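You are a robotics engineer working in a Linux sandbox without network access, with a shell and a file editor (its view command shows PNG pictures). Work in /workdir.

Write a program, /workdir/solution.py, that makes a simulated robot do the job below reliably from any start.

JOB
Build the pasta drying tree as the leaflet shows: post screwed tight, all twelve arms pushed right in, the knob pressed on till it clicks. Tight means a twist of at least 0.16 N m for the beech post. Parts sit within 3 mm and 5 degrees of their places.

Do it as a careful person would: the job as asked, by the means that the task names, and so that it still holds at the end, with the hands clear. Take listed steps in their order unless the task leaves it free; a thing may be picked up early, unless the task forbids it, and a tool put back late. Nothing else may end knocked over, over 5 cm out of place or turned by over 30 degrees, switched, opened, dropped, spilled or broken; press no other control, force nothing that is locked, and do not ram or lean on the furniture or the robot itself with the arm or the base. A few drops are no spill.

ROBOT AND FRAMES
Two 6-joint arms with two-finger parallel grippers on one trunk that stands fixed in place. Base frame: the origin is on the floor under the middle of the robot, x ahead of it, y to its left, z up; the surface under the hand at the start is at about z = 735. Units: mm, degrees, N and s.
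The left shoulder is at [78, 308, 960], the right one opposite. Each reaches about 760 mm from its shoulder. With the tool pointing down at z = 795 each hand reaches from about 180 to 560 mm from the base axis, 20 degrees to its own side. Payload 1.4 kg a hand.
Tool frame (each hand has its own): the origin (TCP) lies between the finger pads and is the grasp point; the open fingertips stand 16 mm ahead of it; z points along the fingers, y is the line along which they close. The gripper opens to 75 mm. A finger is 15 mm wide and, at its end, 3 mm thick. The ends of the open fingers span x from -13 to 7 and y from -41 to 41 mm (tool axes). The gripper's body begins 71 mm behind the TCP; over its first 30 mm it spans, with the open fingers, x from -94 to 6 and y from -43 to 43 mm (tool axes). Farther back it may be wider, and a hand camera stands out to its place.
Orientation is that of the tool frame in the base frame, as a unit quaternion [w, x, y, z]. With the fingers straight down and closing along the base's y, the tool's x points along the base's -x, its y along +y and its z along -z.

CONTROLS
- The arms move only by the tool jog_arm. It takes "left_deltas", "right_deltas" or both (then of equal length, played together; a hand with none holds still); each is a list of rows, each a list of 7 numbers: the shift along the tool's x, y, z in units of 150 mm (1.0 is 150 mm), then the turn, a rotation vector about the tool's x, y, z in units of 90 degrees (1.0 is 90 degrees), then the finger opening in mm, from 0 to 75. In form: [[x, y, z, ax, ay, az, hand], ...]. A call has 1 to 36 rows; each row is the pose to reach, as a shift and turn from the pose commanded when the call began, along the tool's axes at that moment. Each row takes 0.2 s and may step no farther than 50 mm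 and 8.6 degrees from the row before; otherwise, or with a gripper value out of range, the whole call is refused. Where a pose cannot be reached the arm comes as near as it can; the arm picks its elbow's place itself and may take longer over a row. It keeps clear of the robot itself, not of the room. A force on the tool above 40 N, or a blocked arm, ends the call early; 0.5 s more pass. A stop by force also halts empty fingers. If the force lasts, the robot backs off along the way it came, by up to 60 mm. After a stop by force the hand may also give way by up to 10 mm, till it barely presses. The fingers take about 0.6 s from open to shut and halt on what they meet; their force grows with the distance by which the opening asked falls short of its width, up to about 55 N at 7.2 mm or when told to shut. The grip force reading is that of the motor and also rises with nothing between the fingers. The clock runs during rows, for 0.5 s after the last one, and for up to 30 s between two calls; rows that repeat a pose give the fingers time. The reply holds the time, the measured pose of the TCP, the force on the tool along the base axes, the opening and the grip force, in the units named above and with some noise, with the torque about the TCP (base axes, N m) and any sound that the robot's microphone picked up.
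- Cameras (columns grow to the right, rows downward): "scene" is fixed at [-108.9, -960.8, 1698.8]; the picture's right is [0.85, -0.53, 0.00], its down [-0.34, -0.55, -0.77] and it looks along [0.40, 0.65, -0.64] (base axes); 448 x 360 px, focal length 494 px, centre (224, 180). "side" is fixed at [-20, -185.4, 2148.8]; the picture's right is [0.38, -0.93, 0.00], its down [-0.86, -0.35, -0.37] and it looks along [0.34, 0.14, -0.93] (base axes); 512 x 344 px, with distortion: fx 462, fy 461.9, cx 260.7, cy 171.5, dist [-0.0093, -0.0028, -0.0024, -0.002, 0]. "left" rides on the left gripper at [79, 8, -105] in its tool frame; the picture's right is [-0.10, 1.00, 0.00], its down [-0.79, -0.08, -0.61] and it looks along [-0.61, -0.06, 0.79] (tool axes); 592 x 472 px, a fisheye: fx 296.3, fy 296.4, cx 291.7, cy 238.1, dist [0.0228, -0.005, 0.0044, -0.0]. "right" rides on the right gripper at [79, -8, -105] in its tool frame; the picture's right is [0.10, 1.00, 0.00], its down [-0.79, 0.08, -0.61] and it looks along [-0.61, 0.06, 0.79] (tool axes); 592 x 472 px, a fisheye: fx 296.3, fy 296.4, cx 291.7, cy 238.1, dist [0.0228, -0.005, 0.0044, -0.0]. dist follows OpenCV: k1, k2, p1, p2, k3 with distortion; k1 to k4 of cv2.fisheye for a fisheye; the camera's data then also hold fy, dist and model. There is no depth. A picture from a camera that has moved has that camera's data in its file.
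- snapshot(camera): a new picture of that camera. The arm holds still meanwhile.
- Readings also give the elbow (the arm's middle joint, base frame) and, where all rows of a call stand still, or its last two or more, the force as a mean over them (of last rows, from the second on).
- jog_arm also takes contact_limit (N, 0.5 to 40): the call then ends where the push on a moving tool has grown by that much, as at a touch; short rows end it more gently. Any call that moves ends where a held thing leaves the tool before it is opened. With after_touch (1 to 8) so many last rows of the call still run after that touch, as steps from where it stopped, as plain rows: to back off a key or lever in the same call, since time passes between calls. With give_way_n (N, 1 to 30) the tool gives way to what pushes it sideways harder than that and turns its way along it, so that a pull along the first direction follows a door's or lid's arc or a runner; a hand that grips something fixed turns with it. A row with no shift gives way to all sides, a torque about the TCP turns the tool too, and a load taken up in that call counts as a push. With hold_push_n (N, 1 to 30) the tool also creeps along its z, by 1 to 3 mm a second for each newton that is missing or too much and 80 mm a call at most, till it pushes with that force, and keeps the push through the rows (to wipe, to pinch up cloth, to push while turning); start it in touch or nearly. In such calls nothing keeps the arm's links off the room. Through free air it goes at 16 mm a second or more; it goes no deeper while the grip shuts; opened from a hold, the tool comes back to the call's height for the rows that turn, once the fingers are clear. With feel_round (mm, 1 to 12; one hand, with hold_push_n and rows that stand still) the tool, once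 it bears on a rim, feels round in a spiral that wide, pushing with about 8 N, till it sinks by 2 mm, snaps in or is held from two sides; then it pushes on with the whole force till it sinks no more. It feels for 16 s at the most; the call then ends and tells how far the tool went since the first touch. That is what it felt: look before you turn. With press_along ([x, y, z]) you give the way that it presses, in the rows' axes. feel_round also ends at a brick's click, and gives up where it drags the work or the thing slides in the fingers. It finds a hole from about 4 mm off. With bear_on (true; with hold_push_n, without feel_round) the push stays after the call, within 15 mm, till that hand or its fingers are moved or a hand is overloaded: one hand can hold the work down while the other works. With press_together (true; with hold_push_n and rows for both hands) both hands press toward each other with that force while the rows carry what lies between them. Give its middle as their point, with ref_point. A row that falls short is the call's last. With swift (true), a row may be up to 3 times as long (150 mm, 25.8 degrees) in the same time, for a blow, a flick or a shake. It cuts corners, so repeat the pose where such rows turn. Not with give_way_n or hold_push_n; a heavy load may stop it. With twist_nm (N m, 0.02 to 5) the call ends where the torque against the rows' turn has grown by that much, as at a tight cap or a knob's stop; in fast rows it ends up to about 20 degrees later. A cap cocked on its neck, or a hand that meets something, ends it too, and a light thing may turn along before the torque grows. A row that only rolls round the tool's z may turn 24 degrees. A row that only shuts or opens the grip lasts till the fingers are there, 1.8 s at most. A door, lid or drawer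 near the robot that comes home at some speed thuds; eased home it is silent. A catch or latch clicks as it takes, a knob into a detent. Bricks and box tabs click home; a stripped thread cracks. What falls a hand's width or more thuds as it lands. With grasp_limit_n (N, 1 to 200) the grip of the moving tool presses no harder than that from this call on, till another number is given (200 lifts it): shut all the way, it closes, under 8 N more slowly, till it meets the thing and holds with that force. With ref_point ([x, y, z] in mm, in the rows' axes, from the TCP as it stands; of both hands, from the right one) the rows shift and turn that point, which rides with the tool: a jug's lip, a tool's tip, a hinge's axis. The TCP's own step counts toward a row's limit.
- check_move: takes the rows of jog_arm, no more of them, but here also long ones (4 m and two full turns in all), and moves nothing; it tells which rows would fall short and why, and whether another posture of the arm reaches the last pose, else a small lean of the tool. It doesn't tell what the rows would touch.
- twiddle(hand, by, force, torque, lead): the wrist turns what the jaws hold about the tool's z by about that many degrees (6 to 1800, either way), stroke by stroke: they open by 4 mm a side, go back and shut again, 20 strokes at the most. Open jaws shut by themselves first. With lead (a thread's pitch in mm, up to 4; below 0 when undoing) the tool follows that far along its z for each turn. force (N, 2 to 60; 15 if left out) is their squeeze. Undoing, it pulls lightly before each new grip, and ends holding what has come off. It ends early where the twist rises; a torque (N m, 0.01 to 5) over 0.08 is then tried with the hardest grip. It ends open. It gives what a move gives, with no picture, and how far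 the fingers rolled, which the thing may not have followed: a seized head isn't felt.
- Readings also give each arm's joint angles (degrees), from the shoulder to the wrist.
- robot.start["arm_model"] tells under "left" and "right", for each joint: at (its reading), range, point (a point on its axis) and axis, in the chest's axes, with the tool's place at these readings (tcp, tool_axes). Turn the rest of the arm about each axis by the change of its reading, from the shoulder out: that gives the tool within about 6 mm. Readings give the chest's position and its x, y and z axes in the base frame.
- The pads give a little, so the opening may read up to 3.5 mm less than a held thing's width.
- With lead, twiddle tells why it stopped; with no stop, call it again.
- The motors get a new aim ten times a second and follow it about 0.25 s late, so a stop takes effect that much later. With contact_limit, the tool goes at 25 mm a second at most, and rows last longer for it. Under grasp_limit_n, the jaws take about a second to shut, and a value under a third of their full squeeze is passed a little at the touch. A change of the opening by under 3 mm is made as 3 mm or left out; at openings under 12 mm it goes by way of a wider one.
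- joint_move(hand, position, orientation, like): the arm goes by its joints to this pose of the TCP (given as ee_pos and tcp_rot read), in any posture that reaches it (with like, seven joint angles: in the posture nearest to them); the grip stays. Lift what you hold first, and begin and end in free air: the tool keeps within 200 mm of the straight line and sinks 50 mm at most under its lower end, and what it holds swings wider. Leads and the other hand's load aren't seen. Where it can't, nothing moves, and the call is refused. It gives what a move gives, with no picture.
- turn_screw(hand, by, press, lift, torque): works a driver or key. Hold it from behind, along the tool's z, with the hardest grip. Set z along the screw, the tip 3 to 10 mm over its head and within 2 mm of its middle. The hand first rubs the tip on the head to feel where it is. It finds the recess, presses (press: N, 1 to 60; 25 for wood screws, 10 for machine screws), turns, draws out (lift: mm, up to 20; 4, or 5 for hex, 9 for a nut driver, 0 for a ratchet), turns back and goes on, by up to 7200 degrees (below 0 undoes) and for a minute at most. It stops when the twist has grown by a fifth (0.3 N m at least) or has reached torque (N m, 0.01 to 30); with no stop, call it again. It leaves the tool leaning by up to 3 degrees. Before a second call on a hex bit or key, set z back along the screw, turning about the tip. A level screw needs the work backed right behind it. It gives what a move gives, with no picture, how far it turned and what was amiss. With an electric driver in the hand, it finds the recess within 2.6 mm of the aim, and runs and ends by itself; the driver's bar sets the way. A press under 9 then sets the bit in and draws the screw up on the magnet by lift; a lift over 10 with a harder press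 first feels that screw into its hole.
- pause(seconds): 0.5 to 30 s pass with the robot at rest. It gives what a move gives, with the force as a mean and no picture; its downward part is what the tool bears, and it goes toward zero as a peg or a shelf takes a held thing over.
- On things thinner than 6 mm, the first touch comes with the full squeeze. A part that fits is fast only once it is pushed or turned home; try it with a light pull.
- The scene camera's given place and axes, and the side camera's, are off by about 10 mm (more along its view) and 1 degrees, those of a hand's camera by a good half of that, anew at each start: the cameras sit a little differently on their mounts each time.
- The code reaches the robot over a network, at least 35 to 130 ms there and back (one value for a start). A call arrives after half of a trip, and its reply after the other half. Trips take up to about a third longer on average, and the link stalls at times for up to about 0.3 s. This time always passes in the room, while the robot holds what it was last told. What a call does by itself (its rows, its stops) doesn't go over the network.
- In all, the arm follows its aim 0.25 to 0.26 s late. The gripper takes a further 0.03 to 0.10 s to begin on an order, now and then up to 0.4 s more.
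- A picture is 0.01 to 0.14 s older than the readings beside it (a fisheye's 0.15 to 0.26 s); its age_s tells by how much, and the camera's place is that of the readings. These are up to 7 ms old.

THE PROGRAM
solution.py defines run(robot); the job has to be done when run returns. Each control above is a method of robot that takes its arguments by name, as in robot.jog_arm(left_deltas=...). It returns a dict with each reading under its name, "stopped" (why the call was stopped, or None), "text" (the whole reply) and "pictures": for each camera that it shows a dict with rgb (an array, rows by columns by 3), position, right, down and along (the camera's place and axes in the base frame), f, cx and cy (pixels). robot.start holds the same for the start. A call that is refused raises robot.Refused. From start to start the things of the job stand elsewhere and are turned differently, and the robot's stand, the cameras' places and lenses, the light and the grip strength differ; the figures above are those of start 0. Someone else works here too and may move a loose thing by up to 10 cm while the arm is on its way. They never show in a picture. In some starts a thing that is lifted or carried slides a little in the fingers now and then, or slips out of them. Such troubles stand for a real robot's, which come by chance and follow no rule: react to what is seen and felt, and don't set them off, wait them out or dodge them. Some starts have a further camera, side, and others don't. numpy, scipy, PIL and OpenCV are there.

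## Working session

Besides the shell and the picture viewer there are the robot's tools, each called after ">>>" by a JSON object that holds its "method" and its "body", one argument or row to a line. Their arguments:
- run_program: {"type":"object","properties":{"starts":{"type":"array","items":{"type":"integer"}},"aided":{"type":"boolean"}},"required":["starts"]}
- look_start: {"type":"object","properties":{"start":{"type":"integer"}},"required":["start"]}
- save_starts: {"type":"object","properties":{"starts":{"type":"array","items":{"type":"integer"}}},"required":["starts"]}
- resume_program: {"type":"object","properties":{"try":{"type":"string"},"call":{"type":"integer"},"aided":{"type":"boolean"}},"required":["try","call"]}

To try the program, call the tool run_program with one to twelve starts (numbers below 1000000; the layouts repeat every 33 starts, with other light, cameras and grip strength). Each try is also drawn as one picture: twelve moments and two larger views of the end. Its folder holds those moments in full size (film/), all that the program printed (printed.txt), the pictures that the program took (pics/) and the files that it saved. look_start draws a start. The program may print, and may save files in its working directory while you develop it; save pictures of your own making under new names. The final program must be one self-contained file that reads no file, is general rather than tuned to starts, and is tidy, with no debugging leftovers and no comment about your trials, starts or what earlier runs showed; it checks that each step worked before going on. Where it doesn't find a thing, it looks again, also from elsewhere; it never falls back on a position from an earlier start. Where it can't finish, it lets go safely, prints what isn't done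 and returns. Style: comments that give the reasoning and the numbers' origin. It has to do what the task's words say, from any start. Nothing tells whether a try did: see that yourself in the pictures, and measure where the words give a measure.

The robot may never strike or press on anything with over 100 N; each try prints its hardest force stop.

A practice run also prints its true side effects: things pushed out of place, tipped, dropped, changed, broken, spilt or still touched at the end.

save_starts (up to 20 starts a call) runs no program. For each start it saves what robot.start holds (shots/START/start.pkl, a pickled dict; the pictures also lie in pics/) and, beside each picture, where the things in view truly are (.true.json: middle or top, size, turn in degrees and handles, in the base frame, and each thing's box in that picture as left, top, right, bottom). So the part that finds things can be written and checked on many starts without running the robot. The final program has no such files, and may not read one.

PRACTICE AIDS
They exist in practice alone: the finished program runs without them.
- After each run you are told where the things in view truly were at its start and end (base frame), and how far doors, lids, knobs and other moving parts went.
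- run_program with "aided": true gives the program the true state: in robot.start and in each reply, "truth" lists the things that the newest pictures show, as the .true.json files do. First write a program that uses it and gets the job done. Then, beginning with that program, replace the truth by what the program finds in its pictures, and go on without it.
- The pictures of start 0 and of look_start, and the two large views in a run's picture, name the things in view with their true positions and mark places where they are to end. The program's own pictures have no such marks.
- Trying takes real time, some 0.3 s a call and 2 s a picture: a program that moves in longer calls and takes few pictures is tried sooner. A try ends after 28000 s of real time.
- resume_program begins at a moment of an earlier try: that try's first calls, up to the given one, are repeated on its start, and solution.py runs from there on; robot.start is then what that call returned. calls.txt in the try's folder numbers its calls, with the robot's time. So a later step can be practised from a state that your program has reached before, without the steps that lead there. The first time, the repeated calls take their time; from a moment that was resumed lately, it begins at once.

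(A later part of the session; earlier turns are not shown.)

View /workdir/v/m.png

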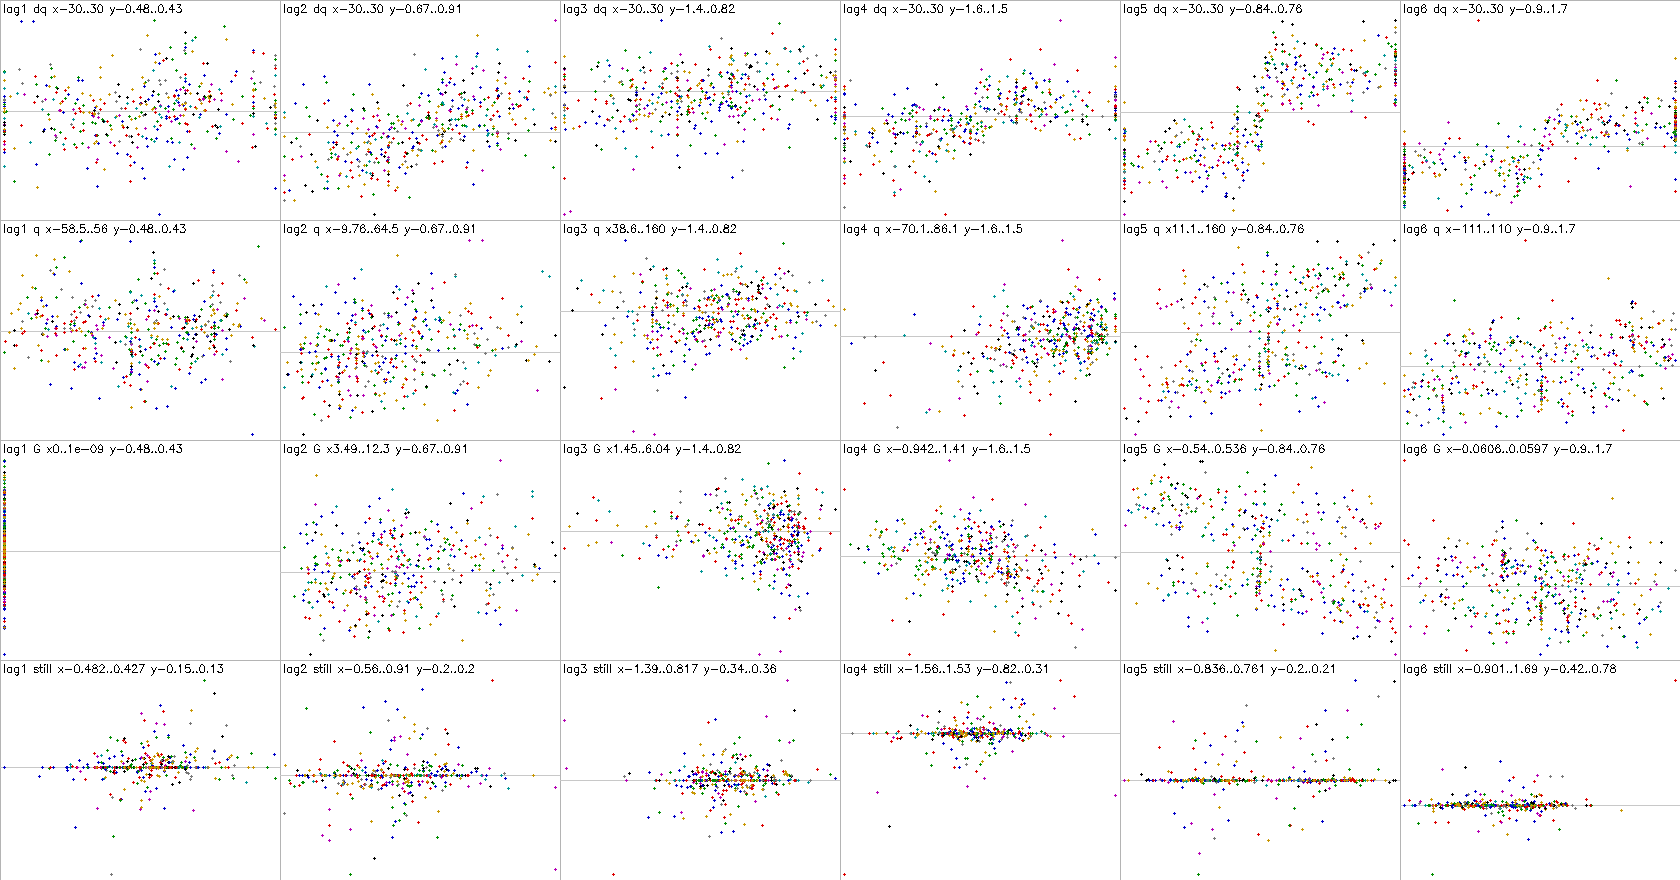

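```bash
cd /workdir && python3 - <<'E'
s=open('src/p1_base.py').read()
s=s.replace('''def weight_torques(tool, points, axes):
    """Gravity's torque (N m) at the joints, from rough link masses; the links sag by it."""''','''def weight_torques(tool, points, axes, load=0.0):
    """Gravity's torque (N m) at the joints, from rough link masses and a load in kg."""''')
s=s.replace("(0.7, carry(tool, [-35, 0, -85]), 6)]","(0.7, carry(tool, [-35, 0, -85]), 6), (load, place(tool), 5)]")
open('src/p1_base.py','w').write(s)

s=open('src/p2_vision.py').read()
a=s.index("# An arm's errors."); b=s.index("PICTURE_SPREAD =")
s=s[:a]+'''# An arm's errors. Means and spreads are those found by fitting this model to pictures of the racks.
OFFSET, WANDER, SAG, BASE, MOUNT, BIAS = (slice(a, b) for a, b in
                                          ((0, 6), (6, 12), (12, 17), (17, 23), (23, 29), (29, 30)))
ERRORS = 30
WANDER_SPREAD = np.array([0.1, 0.08, 0.1, 0.15, 0.2, 0.2])
WANDER_RANGE = 40.0                             # joint travel over which the wander is forgotten
ERROR_MEAN = np.r_[0, 0.3, 0.1, np.zeros(9), 0.03, 0.03, 0.5, 0.9, -0.6, 0, 0, 0, 0, -1, np.zeros(8)]
ERROR_SPREAD = np.r_[0.7, 0.7, 0.6, 2.6, 1.8, 3.0,          # joint offsets
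                     WANDER_SPREAD,                         # what changes from posture to posture
                     0.03, 0.04, 0.2, 0.3, 0.5,             # sag of joints 2 to 6 per N m
                     20, 20, 20, 0.15, 0.3, 0.1,            # the shoulder's shift and tilt
                     3.5, 3.5, 7.0, 0.35, 0.35, 0.35,       # the camera's on its mount
                     0.3]                                   # pixels by which blur moves an edge
TRUE_AT = np.array([430.0, 300, 820])           # pointing down here, a hand's place reads true to 1 mm
GEAR_PLAY = np.array([0.09, 0.02, 0.0, 0.01, 0.03, 0.04])
'''+s[b:]
s=s.replace('''        self.q = self.told = self.force = None
        self.width = self.grip = 75.0
''','''        self.read = self.q = self.told = self.force = None
        self.width = self.grip = 75.0
        self.load = 0.0

    def heed(self, pose):
        """Takes a reading of the tool's pose. The links trail the motors by the gears' play."""
        self.read = joints_for(self.side, pose)
        self.q = np.clip(self.read if self.q is None else self.q, self.read - GEAR_PLAY, self.read + GEAR_PLAY)
        return self.q
''')
s=s.replace("sag = np.r_[0, self.error[SAG], 0] * weight_torques(*chain(self.side, q))","sag = np.r_[0, self.error[SAG]] * weight_torques(*chain(self.side, q), self.load)")
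s=s.replace("S[:, SAG] = (joints * weight_torques(tool, points, axes))[:, 1:5]","S[:, SAG] = (joints * weight_torques(tool, points, axes, self.load))[:, 1:]")
s=s.replace("self.q = joints_for(arm.side, frame(axes, picture[\"position\"]) @ inv(arm.mount))","self.q = arm.heed(frame(axes, picture[\"position\"]) @ inv(arm.mount))")
s=s.replace('''        self.random = np.random.default_rng(0)
''','''        self.random = np.random.default_rng(0)
        for arm in self.arms:
            at = TRUE_AT * [1, arm.side, 1]
            q, S = joints_for(arm.side, frame(TOOL_DOWN, at)), np.zeros((3, 2 * ERRORS))
            S[:, arm.slot:arm.slot + ERRORS] = arm.influence(q, at)[:3]
            S[:, arm.slot:arm.slot + ERRORS][:, WANDER] = 0
            gain = self.P @ S.T @ np.linalg.inv(S @ self.P @ S.T + np.eye(3))
            self.P -= gain @ S @ self.P
            self.correct(gain @ (at - place(arm.tool(q))))
''')
s=s.replace("    def see(self, view, thing, least=0.5):","    def see(self, view, thing, least=0.5, doubt=True):")
s=s.replace('''        if pull @ change > 60:                  # a fit that far out is something else
            return 0.0
''','''        if pull @ change > SURPRISE:
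            # Rather than bend the arms' model to it, suppose that the thing has moved.
            if not (doubt and thing.solids and share > 0.6):
                return 0.0
            self.loosen(thing, thing.freedom * (1 + norm(change[:3]) + norm(change[3:6])))
            return self.see(view, thing, least, doubt=False)
''')
s=s.replace("EDGE_SPREAD, EDGE_COUNT =","SURPRISE = 30.0                                 # squared deviations beyond which a fit is doubted\nEDGE_SPREAD, EDGE_COUNT =")
s=s.replace("C = S @ self.P @ S.T + np.diag(PICTURE_SPREAD ** 2)","C = S @ self.P @ S.T + np.diag(PICTURE_SPREAD ** 2 + np.r_[[norm(centre - eye) / 1000] * 3, 0, 0, 0, 0] ** 2)")
s=s.replace("        self.pose, self.holder, self.holes = None, None, []\n","        self.pose, self.holder, self.holes = None, None, []\n        self.freedom = np.ones(6)               # how it moves when it is disturbed\n")
s=s.replace('''        self.loosen(thing, spread)

    def loosen''','''        thing.freedom = np.asarray(spread) / max(spread)
        self.loosen(thing, spread)

    def loosen''')
import re
old=s[s.index("FINGER_EDGES = ("):s.index("# Points of an outline")]
import numpy as np
g={'np':np}; exec(old,g); d=np.array([0.5,0,-0.6]); f=lambda A:str([[round(float(v),1) for v in p] for p in A+d])
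new=f'''FINGER_EDGES = (
    np.array({f(g['FINGER_EDGES'][0])}),
    np.array({f(g['FINGER_EDGES'][1])}))
FINGER_TIP = np.array({[round(float(v),1) for v in g['FINGER_TIP']+d]})

'''
new=re.sub(r'(np\.array\(\[(?:\[[^\]]*\], ){3}\[[^\]]*\],) ',r'\1\n              ',new)
s=s.replace(old,new); print(new)
open('src/p2_vision.py','w').write(s)

s=open('src/p3_motion.py').read()
s=s.replace('''                arm.q = joints_for(arm.side, frame(Rotation.from_quat([x, y, z, w]).as_matrix(),
                                                   reply[arm.name + "_ee_pos"]))
''','''                arm.heed(frame(Rotation.from_quat([x, y, z, w]).as_matrix(), reply[arm.name + "_ee_pos"]))
''')
s=s.replace("            arm.told = arm.q\n\n    def other","            arm.told = arm.read\n\n    def other").replace("                    arm.told = arm.q\n","                    arm.told = arm.read\n").replace("        arm.q = view.q\n","")
open('src/p3_motion.py','w').write(s)
E
cat > t_track.py <<'E'
"""runs the filter over the calibration runs; prints survey errors against the truth and innovation statistics"""
from replay import *
from cal0 import truth
g=load(None); os.chdir('/workdir'); globals().update({k:v for k,v in g.items() if not k.startswith('__') and k not in('run',)})
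for d in sys.argv[1:]:
    s=int(d.split('start')[1]); F=Fake(d); job=Job(F); DBG['file']=None; M=[]
    g['dbg_see']=lambda view,thing,uv,fits,share,change,maha,res:M.append((thing.name,share,maha,norm(change[:3]),norm(change[3:6])))
    job.survey(); T={t['name']:t for t in truth(s)}; dw=np.array([t['centre'] for t in truth(s) if t['name']=='dowel arm']); dw=dw[np.argsort(-dw[:,1])]
    print(s,'racks',*[(place(r.pose)-w.mean(0)).round(1) for r,w in zip(job.racks.values(),(dw[:6],dw[6:]))],'foot',(place(job.foot.pose)-T['marble foot']['centre'])[:2].round(1),'post',(carry(job.post.pose,125*Z)-T['beech post']['centre']).round(1),'knob',(carry(job.knob.pose,22.5*Z)-T['red top knob']['centre']).round(1),'maxm',round(max(m[2] for m in M)))
    M.clear()
    while F.L and '009' in d:
        if F.L[0]['name']!='snapshot': job.note(F.L.pop(0)['r']); continue
        job.look(job.arms[F.L[0]['kw']['camera']=='right'],*job.scene())
    for n in ('rack','foot','post','knob'):
        m=np.array([x[1:] for x in M if x[0]==n])
        if len(m): print('   ',n,len(m),'share 10%',np.percentile(m[:,0],10).round(2),'m 50/90/max',np.percentile(m[:,1],[50,90,100]).round(),'mm',np.percentile(m[:,2],[50,90,100]).round(1))
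E
(python3 t_track.py runs/009_start{1,3,9} runs/008_start{3,5,6} runs/007_start{8,10,14} > v/a.txt & python3 t_track.py runs/009_start{22,28,29} runs/007_start{15,32,5,1,3,9} > v/b.txt; wait); cat v/a.txt v/b.txt
```

```text
FINGER_EDGES = (
    np.array([[4.0, 37.4, 16.2], [-5.3, 37.5, 16.4], [-10.6, 37.6, 10.8], [-18.5, 37.6, 1.7],
              [-36.5, 38.8, -18.6], [-55.3, 40.1, -39.4]]),
    np.array([[6.0, 40.6, 13.7], [6.0, 41.8, 6.6], [6.0, 43.2, -1.6], [6.3, 44.8, -11.1],
              [6.5, 47.2, -17.6], [6.8, 52.9, -32.0], [7.0, 58.0, -44.9]]))
FINGER_TIP = np.array([6.1, 38.8, 15.9])


1 racks [ 0.9 -0.6  0.1] [-0.6 -1.2 -0.1] foot [ 0.7 -1.2] post [ 0.5 -0.8 -2.1] knob [ 0.4 -0.3 -1.1] maxm 17
    rack 81 share 10% 0.73 m 50/90/max [ 2.  5. 12.] mm [1.3 2.2 4.1]
    foot 38 share 10% 0.91 m 50/90/max [1. 3. 4.] mm [0.6 1.3 1.7]
    post 31 share 10% 0.76 m 50/90/max [2. 3. 5.] mm [0.5 0.7 1.1]
    knob 19 share 10% 0.82 m 50/90/max [1. 3. 5.] mm [0.4 0.7 0.9]
3 racks [ 0.9 -0.5 -0. ] [ 1.9 -1.7  0.1] foot [ 2.2 -1.5] post [ 1.5 -0.8 -1.5] knob [ 0.9 -1.8 -1. ] maxm 16
    rack 82 share 10% 0.63 m 50/90/max [ 1.  4. 28.] mm [1.  2.7 3.8]
    foot 39 share 10% 0.88 m 50/90/max [1. 2. 4.] mm [0.7 1.2 2.2]
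    post 38 share 10% 0.57 m 50/90/max [ 2.  3. 10.] mm [0.4 1.  1.7]
    knob 19 share 10% 0.74 m 50/90/max [1. 3. 6.] mm [0.3 0.8 1.5]
9 racks [-0.  -0.3  0.1] [-1.7 -0.7 -0.2] foot [ 0.2 -0.8] post [-0.1  0.1 -1.4] knob [-1.   0.3 -1.3] maxm 12
    rack 75 share 10% 0.78 m 50/90/max [ 2.  4. 30.] mm [1.1 2.2 4.3]
    foot 42 share 10% 0.94 m 50/90/max [ 2.  4. 10.] mm [0.9 1.6 1.9]
    post 39 share 10% 0.58 m 50/90/max [ 2.  4. 27.] mm [0.4 0.8 5.1]
    knob 25 share 10% 0.83 m 50/90/max [1. 4. 6.] mm [0.4 0.9 1.9]
3 racks [ 1.  -0.5  0. ] [ 1.6 -1.6  0.1] foot [ 2.2 -1.5] post [ 1.4 -0.7 -1.6] knob [ 0.8 -1.7 -1. ] maxm 15
5 racks [ 0.4 -0.8  0.3] [ 0.4 -0.4  0. ] foot [ 0.7 -0.3] post [-0.8 -0.8 -1.7] knob [-0.4 -0.3 -1.3] maxm 21
6 racks [ 1.7  0.1 -0.2] [ 0.2 -1.6  0.4] foot [ 0.6 -0.3] post [ 0.6  0.6 -2. ] knob [ 1.1 -0.5 -1.3] maxm 19
22 racks [-0.2  0.7  0.1] [ 0.1 -0.7 -0.1] foot [0.1 0.1] post [ 0.1  0.  -2.8] knob [-0.6 -0.7 -0.9] maxm 12
    rack 85 share 10% 0.73 m 50/90/max [ 2.  9. 24.] mm [1.1 2.4 3.6]
    foot 48 share 10% 0.93 m 50/90/max [1. 4. 5.] mm [0.5 1.  1.5]
    post 34 share 10% 0.87 m 50/90/max [2. 4. 8.] mm [0.5 1.  1.6]
    knob 36 share 10% 0.78 m 50/90/max [1. 3. 6.] mm [0.4 0.8 1.4]
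28 racks [ 1.2  0.6 -0. ] [ 0.9 -0.1 -0.2] foot [ 1.6 -0. ] post [ 0.8  0.5 -1.5] knob [ 0.7  0.5 -0.9] maxm 14
    rack 72 share 10% 0.71 m 50/90/max [ 2.  7. 18.] mm [1.  2.1 3.9]
    foot 40 share 10% 0.92 m 50/90/max [1. 2. 5.] mm [0.6 1.  1.3]
    post 39 share 10% 0.74 m 50/90/max [1. 2. 4.] mm [0.4 0.7 1.1]
    knob 22 share 10% 0.79 m 50/90/max [1. 4. 4.] mm [0.4 0.7 1.4]
29 racks [-1.5  0.1 -0. ] [-0.8 -0.2 -0.1] foot [-1.1  0.3] post [-1.5  0.3 -0.7] knob [-0.6  0.6 -1.2] maxm 14
    rack 80 share 10% 0.59 m 50/90/max [ 2. 10. 18.] mm [0.9 2.1 2.9]
    foot 40 share 10% 0.91 m 50/90/max [1. 3. 5.] mm [0.5 1.2 2. ]
    post 45 share 10% 0.42 m 50/90/max [ 2.  5. 44.] mm [0.4 1.1 4.9]
    knob 25 share 10% 0.79 m 50/90/max [2. 4. 6.] mm [0.6 1.3 1.6]Traceback (most recent call last):
  File "/workdir/t_track.py", line 8, in <module>
    job.survey(); T={t['name']:t for t in truth(s)}; dw=np.array([t['centre'] for t in truth(s) if t['name']=='dowel arm']); dw=dw[np.argsort(-dw[:,1])]
    ~~~~~~~~~~^^
  File "/tmp/dev_sol3810.py", line 1191, in survey
    views.append(self.picture(arm))
                 ~~~~~~~~~~~~^^^^^
  File "/tmp/dev_sol3810.py", line 1081, in picture
    view = View(arm, self.robot.snapshot(camera=arm.name)["pictures"][arm.name])
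                     ~~~~~~~~~~~~~~~~~~~^^^^^^^^^^^^^^^^^
  File "/workdir/replay.py", line 21, in call
    fs=s.P[tuple(p['position'])]; p['rgb']=np.array(Image.open(fs.pop(0) if len(fs)>1 else fs[0]).convert('RGB'))
                 ~^^^^^^^^^^^^
TypeError: list indices must be integers or slices, not str
Traceback (most recent call last):
  File "/workdir/t_track.py", line 8, in <module>
    job.survey(); T={t['name']:t for t in truth(s)}; dw=np.array([t['centre'] for t in truth(s) if t['name']=='dowel arm']); dw=dw[np.argsort(-dw[:,1])]
    ~~~~~~~~~~^^
  File "/tmp/dev_sol3809.py", line 1191, in survey
    views.append(self.picture(arm))
                 ~~~~~~~~~~~~^^^^^
  File "/tmp/dev_sol3809.py", line 1081, in picture
    view = View(arm, self.robot.snapshot(camera=arm.name)["pictures"][arm.name])
                     ~~~~~~~~~~~~~~~~~~~^^^^^^^^^^^^^^^^^
  File "/workdir/replay.py", line 21, in call
    fs=s.P[tuple(p['position'])]; p['rgb']=np.array(Image.open(fs.pop(0) if len(fs)>1 else fs[0]).convert('RGB'))
                 ~^^^^^^^^^^^^
TypeError: list indices must be integers or slices, not str
```

```bash
cd /workdir && python3 - <<'E'
s=open('src/p4_job.py').read()
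s=s.replace('''        self.put(thing, arm.tool() @ pose, [1, 1, 1, 1, 1, 1], arm)
''','''        pose = arm.tool() @ pose
        self.put(thing, pose, [1, 1, 1, 1, 1, 1], arm)
        arm.load = 0.26 if thing is self.post else 0.0
''')
open('src/p4_job.py','w').write(s)
s=open('src/dev_tail.py').read()
s=s.replace("dbg('TRUTH', [(t['name'][-4:], *t['centre'], t['yaw'], t['tilt']) for t in th if t['name'] in ('marble foot', 'beech post', 'red top knob') or t['centre'][2] > 770])","""line = ' '.join(t['name'][:5] + str([round(v) for v in (*t['centre'], t['yaw'], t['tilt'])]).replace(' ', '') for t in th if t['name'] in ('marble foot', 'beech post', 'red top knob') or (t['name'] == 'dowel arm' and t['centre'][2] != 757))
            if line != DBG.get('truth'): dbg('TRUTH', line)
            DBG['truth'] = line""")
open('src/dev_tail.py','w').write(s)
E
cat > e3.py <<'E'
def arc(job, arm, centre, angle, sink=0.0, start=None):
    T = arm.tool(arm.told if start is None else start)
    return np.array([arm.reading_for(shifted(swung(T, centre, t * angle * Z), -t * sink * Z)) for t in np.linspace(0, 1, 2 + int(abs(angle) / 5))])
def experiment(job):
    job.finish()
    arm = job.worker; helper = job.other(arm); c = place(job.foot.pose); post = job.post
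    job.play({helper: job.rows(helper, job.line(helper, backed(helper.tool(), 60)), STEADY)})
    span = min(job.span, 90) - 10
    for k in range(8):
        dbg('stroke', k)
        job.play({arm: job.rows(arm, arc(job, arm, c, -span), 40)})
        dbg('torque', job.reply[arm.name + '_wrist_torque'])
        job.squeeze({arm: 62})
        job.put(post, post.world(), [2, 2, 2, 1, 1, 10]); arm.load = 0
        job.play({arm: job.rows(arm, arc(job, arm, c, span), 60, 62) + job.still(arm, 0)})
        job.look(helper, job.foot, post); job.look(arm, job.foot, post)
        dbg('post over foot', gap(job.foot.pose, post.pose))
        if between(post.pose[:3, 2], Z) > 10: break
        job.squeeze({arm: 0})
        if arm.width < 30: break
        job.put(post, post.pose, [1] * 6, arm)
        checkpoint(job, f'stroke{k}')
E
python3 build.py exp=e3.py
```

```text
(no output)
```

>>> {"method": "run_program", "body": {
  "starts": [3,5,22,6],
  "aided": true
}}

```text
start 3: the program ran to its end; ended at 130 s after 91 calls; force stops 0; side effects: pt post is still touched; picture: runs/010_start3/film.png
truly, at the start (base frame, mm): marble foot middle [465.0, -9.0, 752.0], turned -140.0 degrees; dowel arm middle [556.0, 458.0, 757.0], turned -24.0 degrees; dowel arm middle [541.0, 423.0, 757.0], turned -24.0 degrees; dowel arm middle [525.0, 388.0, 757.0], turned -24.0 degrees; dowel arm middle [510.0, 354.0, 757.0], turned -24.0 degrees; dowel arm middle [494.0, 319.0, 757.0], turned -24.0 degrees; dowel arm middle [479.0, 284.0, 757.0], turned -24.0 degrees; dowel arm middle [346.0, -201.0, 757.0], turned -10.0 degrees; dowel arm middle [339.0, -239.0, 757.0], turned -10.0 degrees; dowel arm middle [333.0, -276.0, 757.0], turned -10.0 degrees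; dowel arm middle [326.0, -313.0, 757.0], turned -10.0 degrees; dowel arm middle [320.0, -351.0, 757.0], turned -10.0 degrees; dowel arm middle [313.0, -388.0, 757.0], turned -10.0 degrees; beech post middle [336.0, 72.0, 757.0], turned 96.0 degrees; red top knob middle [259.0, -54.0, 751.0], turned -123.0 degrees; post holder middle [222.0, 207.0, 746.0], turned -98.0 degrees
truly, at the end (base frame, mm): marble foot middle [412.0, -50.0, 761.0], turned -125.0 degrees; dowel arm middle [556.0, 458.0, 757.0], turned -24.0 degrees; dowel arm middle [541.0, 423.0, 757.0], turned -24.0 degrees; dowel arm middle [525.0, 388.0, 757.0], turned -24.0 degrees; dowel arm middle [510.0, 354.0, 757.0], turned -24.0 degrees; dowel arm middle [494.0, 319.0, 757.0], turned -24.0 degrees; dowel arm middle [479.0, 284.0, 757.0], turned -24.0 degrees; dowel arm middle [346.0, -201.0, 757.0], turned -10.0 degrees; dowel arm middle [339.0, -239.0, 757.0], turned -10.0 degrees; dowel arm middle [333.0, -276.0, 757.0], turned -10.0 degrees; dowel arm middle [326.0, -313.0, 757.0], turned -10.0 degrees; dowel arm middle [320.0, -351.0, 757.0], turned -10.0 degrees; dowel arm middle [313.0, -388.0, 757.0], turned -10.0 degrees; beech post middle [422.0, -36.0, 899.0], turned 152.0 degrees; red top knob middle [259.0, -54.0, 751.0], turned -123.0 degrees; leaflet middle [716.0, -144.0, 868.0], turned -81.0 degrees

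start 5: the program ran to its end; ended at 59 s after 47 calls; force stops 0; side effects: none; picture: runs/010_start5/film.png
truly, at the start (base frame, mm): marble foot middle [428.0, 3.0, 752.0], turned 0.0 degrees; dowel arm middle [599.0, 465.0, 757.0], turned -13.0 degrees; dowel arm middle [590.0, 428.0, 757.0], turned -13.0 degrees; dowel arm middle [582.0, 391.0, 757.0], turned -13.0 degrees; dowel arm middle [573.0, 354.0, 757.0], turned -13.0 degrees; dowel arm middle [564.0, 317.0, 757.0], turned -13.0 degrees; dowel arm middle [555.0, 280.0, 757.0], turned -13.0 degrees; dowel arm middle [329.0, -178.0, 757.0], turned 17.0 degrees; dowel arm middle [340.0, -215.0, 757.0], turned 17.0 degrees; dowel arm middle [352.0, -251.0, 757.0], turned 17.0 degrees; dowel arm middle [363.0, -287.0, 757.0], turned 17.0 degrees; dowel arm middle [374.0, -324.0, 757.0], turned 17.0 degrees; dowel arm middle [385.0, -360.0, 757.0], turned 17.0 degrees; beech post middle [309.0, 168.0, 872.0], turned -103.0 degrees; red top knob middle [281.0, -80.0, 757.0], turned -117.0 degrees; arm holder middle [357.0, -269.0, 746.0], turned -73.0 degrees
truly, at the end (base frame, mm): marble foot middle [428.0, 3.0, 752.0], turned 0.0 degrees; dowel arm middle [599.0, 465.0, 757.0], turned -13.0 degrees; dowel arm middle [590.0, 428.0, 757.0], turned -13.0 degrees; dowel arm middle [582.0, 391.0, 757.0], turned -13.0 degrees; dowel arm middle [573.0, 354.0, 757.0], turned -13.0 degrees; dowel arm middle [564.0, 317.0, 757.0], turned -13.0 degrees; dowel arm middle [555.0, 280.0, 757.0], turned -13.0 degrees; dowel arm middle [329.0, -178.0, 757.0], turned 17.0 degrees; dowel arm middle [340.0, -215.0, 757.0], turned 17.0 degrees; dowel arm middle [352.0, -251.0, 757.0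], turned 17.0 degrees; dowel arm middle [363.0, -287.0, 757.0], turned 17.0 degrees; dowel arm middle [374.0, -324.0, 757.0], turned 17.0 degrees; dowel arm middle [385.0, -360.0, 757.0], turned 17.0 degrees; beech post middle [494.0, 143.0, 770.0], turned 152.0 degrees; red top knob middle [281.0, -80.0, 757.0], turned -117.0 degrees; post holder middle [305.0, 163.0, 746.0], turned -103.0 degrees

start 22: the program ran to its end; ended at 140 s after 80 calls; force stops 0; side effects: pt post is still touched; picture: runs/010_start22/film.png
truly, at the start (base frame, mm): marble foot middle [476.0, -67.0, 752.0], turned 82.0 degrees; dowel arm middle [485.0, 307.0, 757.0], turned 16.0 degrees; dowel arm middle [495.0, 270.0, 757.0], turned 16.0 degrees; dowel arm middle [506.0, 234.0, 757.0], turned 16.0 degrees; dowel arm middle [516.0, 197.0, 757.0], turned 16.0 degrees; dowel arm middle [526.0, 161.0, 757.0], turned 16.0 degrees; dowel arm middle [536.0, 124.0, 757.0], turned 16.0 degrees; dowel arm middle [435.0, -285.0, 757.0], turned 9.0 degrees; dowel arm middle [441.0, -323.0, 757.0], turned 9.0 degrees; dowel arm middle [447.0, -360.0, 757.0], turned 9.0 degrees; dowel arm middle [453.0, -398.0, 757.0], turned 9.0 degrees; dowel arm middle [459.0, -435.0, 757.0], turned 9.0 degrees; dowel arm middle [465.0, -473.0, 757.0], turned 9.0 degrees; beech post middle [280.0, -74.0, 768.0], turned -163.0 degrees; red top knob middle [439.0, -210.0, 751.0], turned -110.0 degrees; arm holder middle [450.0, -379.0, 746.0], turned -81.0 degrees
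truly, at the end (base frame, mm): marble foot middle [473.0, -65.0, 753.0], turned 59.0 degrees; dowel arm middle [485.0, 307.0, 757.0], turned 16.0 degrees; dowel arm middle [495.0, 270.0, 757.0], turned 16.0 degrees; dowel arm middle [506.0, 234.0, 757.0], turned 16.0 degrees; dowel arm middle [516.0, 197.0, 757.0], turned 16.0 degrees; dowel arm middle [526.0, 161.0, 757.0], turned 16.0 degrees; dowel arm middle [536.0, 124.0, 757.0], turned 16.0 degrees; dowel arm middle [435.0, -285.0, 757.0], turned 9.0 degrees; dowel arm middle [441.0, -323.0, 757.0], turned 9.0 degrees; dowel arm middle [447.0, -360.0, 757.0], turned 9.0 degrees; dowel arm middle [453.0, -398.0, 757.0], turned 9.0 degrees; dowel arm middle [459.0, -435.0, 757.0], turned 9.0 degrees; dowel arm middle [465.0, -473.0, 757.0], turned 9.0 degrees; beech post middle [473.0, -65.0, 889.0], turned 110.0 degrees; red top knob middle [439.0, -210.0, 751.0], turned -110.0 degrees; post holder middle [326.0, -39.0, 746.0], turned -114.0 degrees

start 6: the program ran to its end; ended at 133 s after 86 calls; force stops 0; side effects: pt post is still touched; picture: runs/010_start6/film.png
truly, at the start (base frame, mm): marble foot middle [386.0, 37.0, 752.0], turned 96.0 degrees; dowel arm middle [533.0, 473.0, 757.0], turned -16.0 degrees; dowel arm middle [522.0, 437.0, 757.0], turned -16.0 degrees; dowel arm middle [511.0, 400.0, 757.0], turned -16.0 degrees; dowel arm middle [501.0, 364.0, 757.0], turned -16.0 degrees; dowel arm middle [490.0, 327.0, 757.0], turned -16.0 degrees; dowel arm middle [479.0, 291.0, 757.0], turned -16.0 degrees; dowel arm middle [483.0, -222.0, 757.0], turned -34.0 degrees; dowel arm middle [461.0, -253.0, 757.0], turned -34.0 degrees; dowel arm middle [440.0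, -284.0, 757.0], turned -34.0 degrees; dowel arm middle [418.0, -316.0, 757.0], turned -34.0 degrees; dowel arm middle [397.0, -347.0, 757.0], turned -34.0 degrees; dowel arm middle [375.0, -378.0, 757.0], turned -34.0 degrees; beech post middle [319.0, 168.0, 766.0], turned 18.0 degrees; red top knob middle [320.0, -104.0, 751.0], turned -24.0 degrees; arm holder middle [429.0, -300.0, 746.0], turned -124.0 degrees
truly, at the end (base frame, mm): marble foot middle [375.0, 41.0, 752.0], turned 85.0 degrees; dowel arm middle [533.0, 473.0, 757.0], turned -16.0 degrees; dowel arm middle [522.0, 437.0, 757.0], turned -16.0 degrees; dowel arm middle [511.0, 400.0, 757.0], turned -16.0 degrees; dowel arm middle [501.0, 364.0, 757.0], turned -16.0 degrees; dowel arm middle [490.0, 327.0, 757.0], turned -16.0 degrees; dowel arm middle [479.0, 291.0, 757.0], turned -16.0 degrees; dowel arm middle [483.0, -222.0, 757.0], turned -34.0 degrees; dowel arm middle [461.0, -253.0, 757.0], turned -34.0 degrees; dowel arm middle [440.0, -284.0, 757.0], turned -34.0 degrees; dowel arm middle [418.0, -316.0, 757.0], turned -34.0 degrees; dowel arm middle [397.0, -347.0, 757.0], turned -34.0 degrees; dowel arm middle [375.0, -378.0, 757.0], turned -34.0 degrees; beech post middle [375.0, 41.0, 888.0], turned -88.0 degrees; red top knob middle [320.0, -104.0, 751.0], turned -24.0 degrees; post holder middle [262.0, 203.0, 746.0], turned -96.0 degrees
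```

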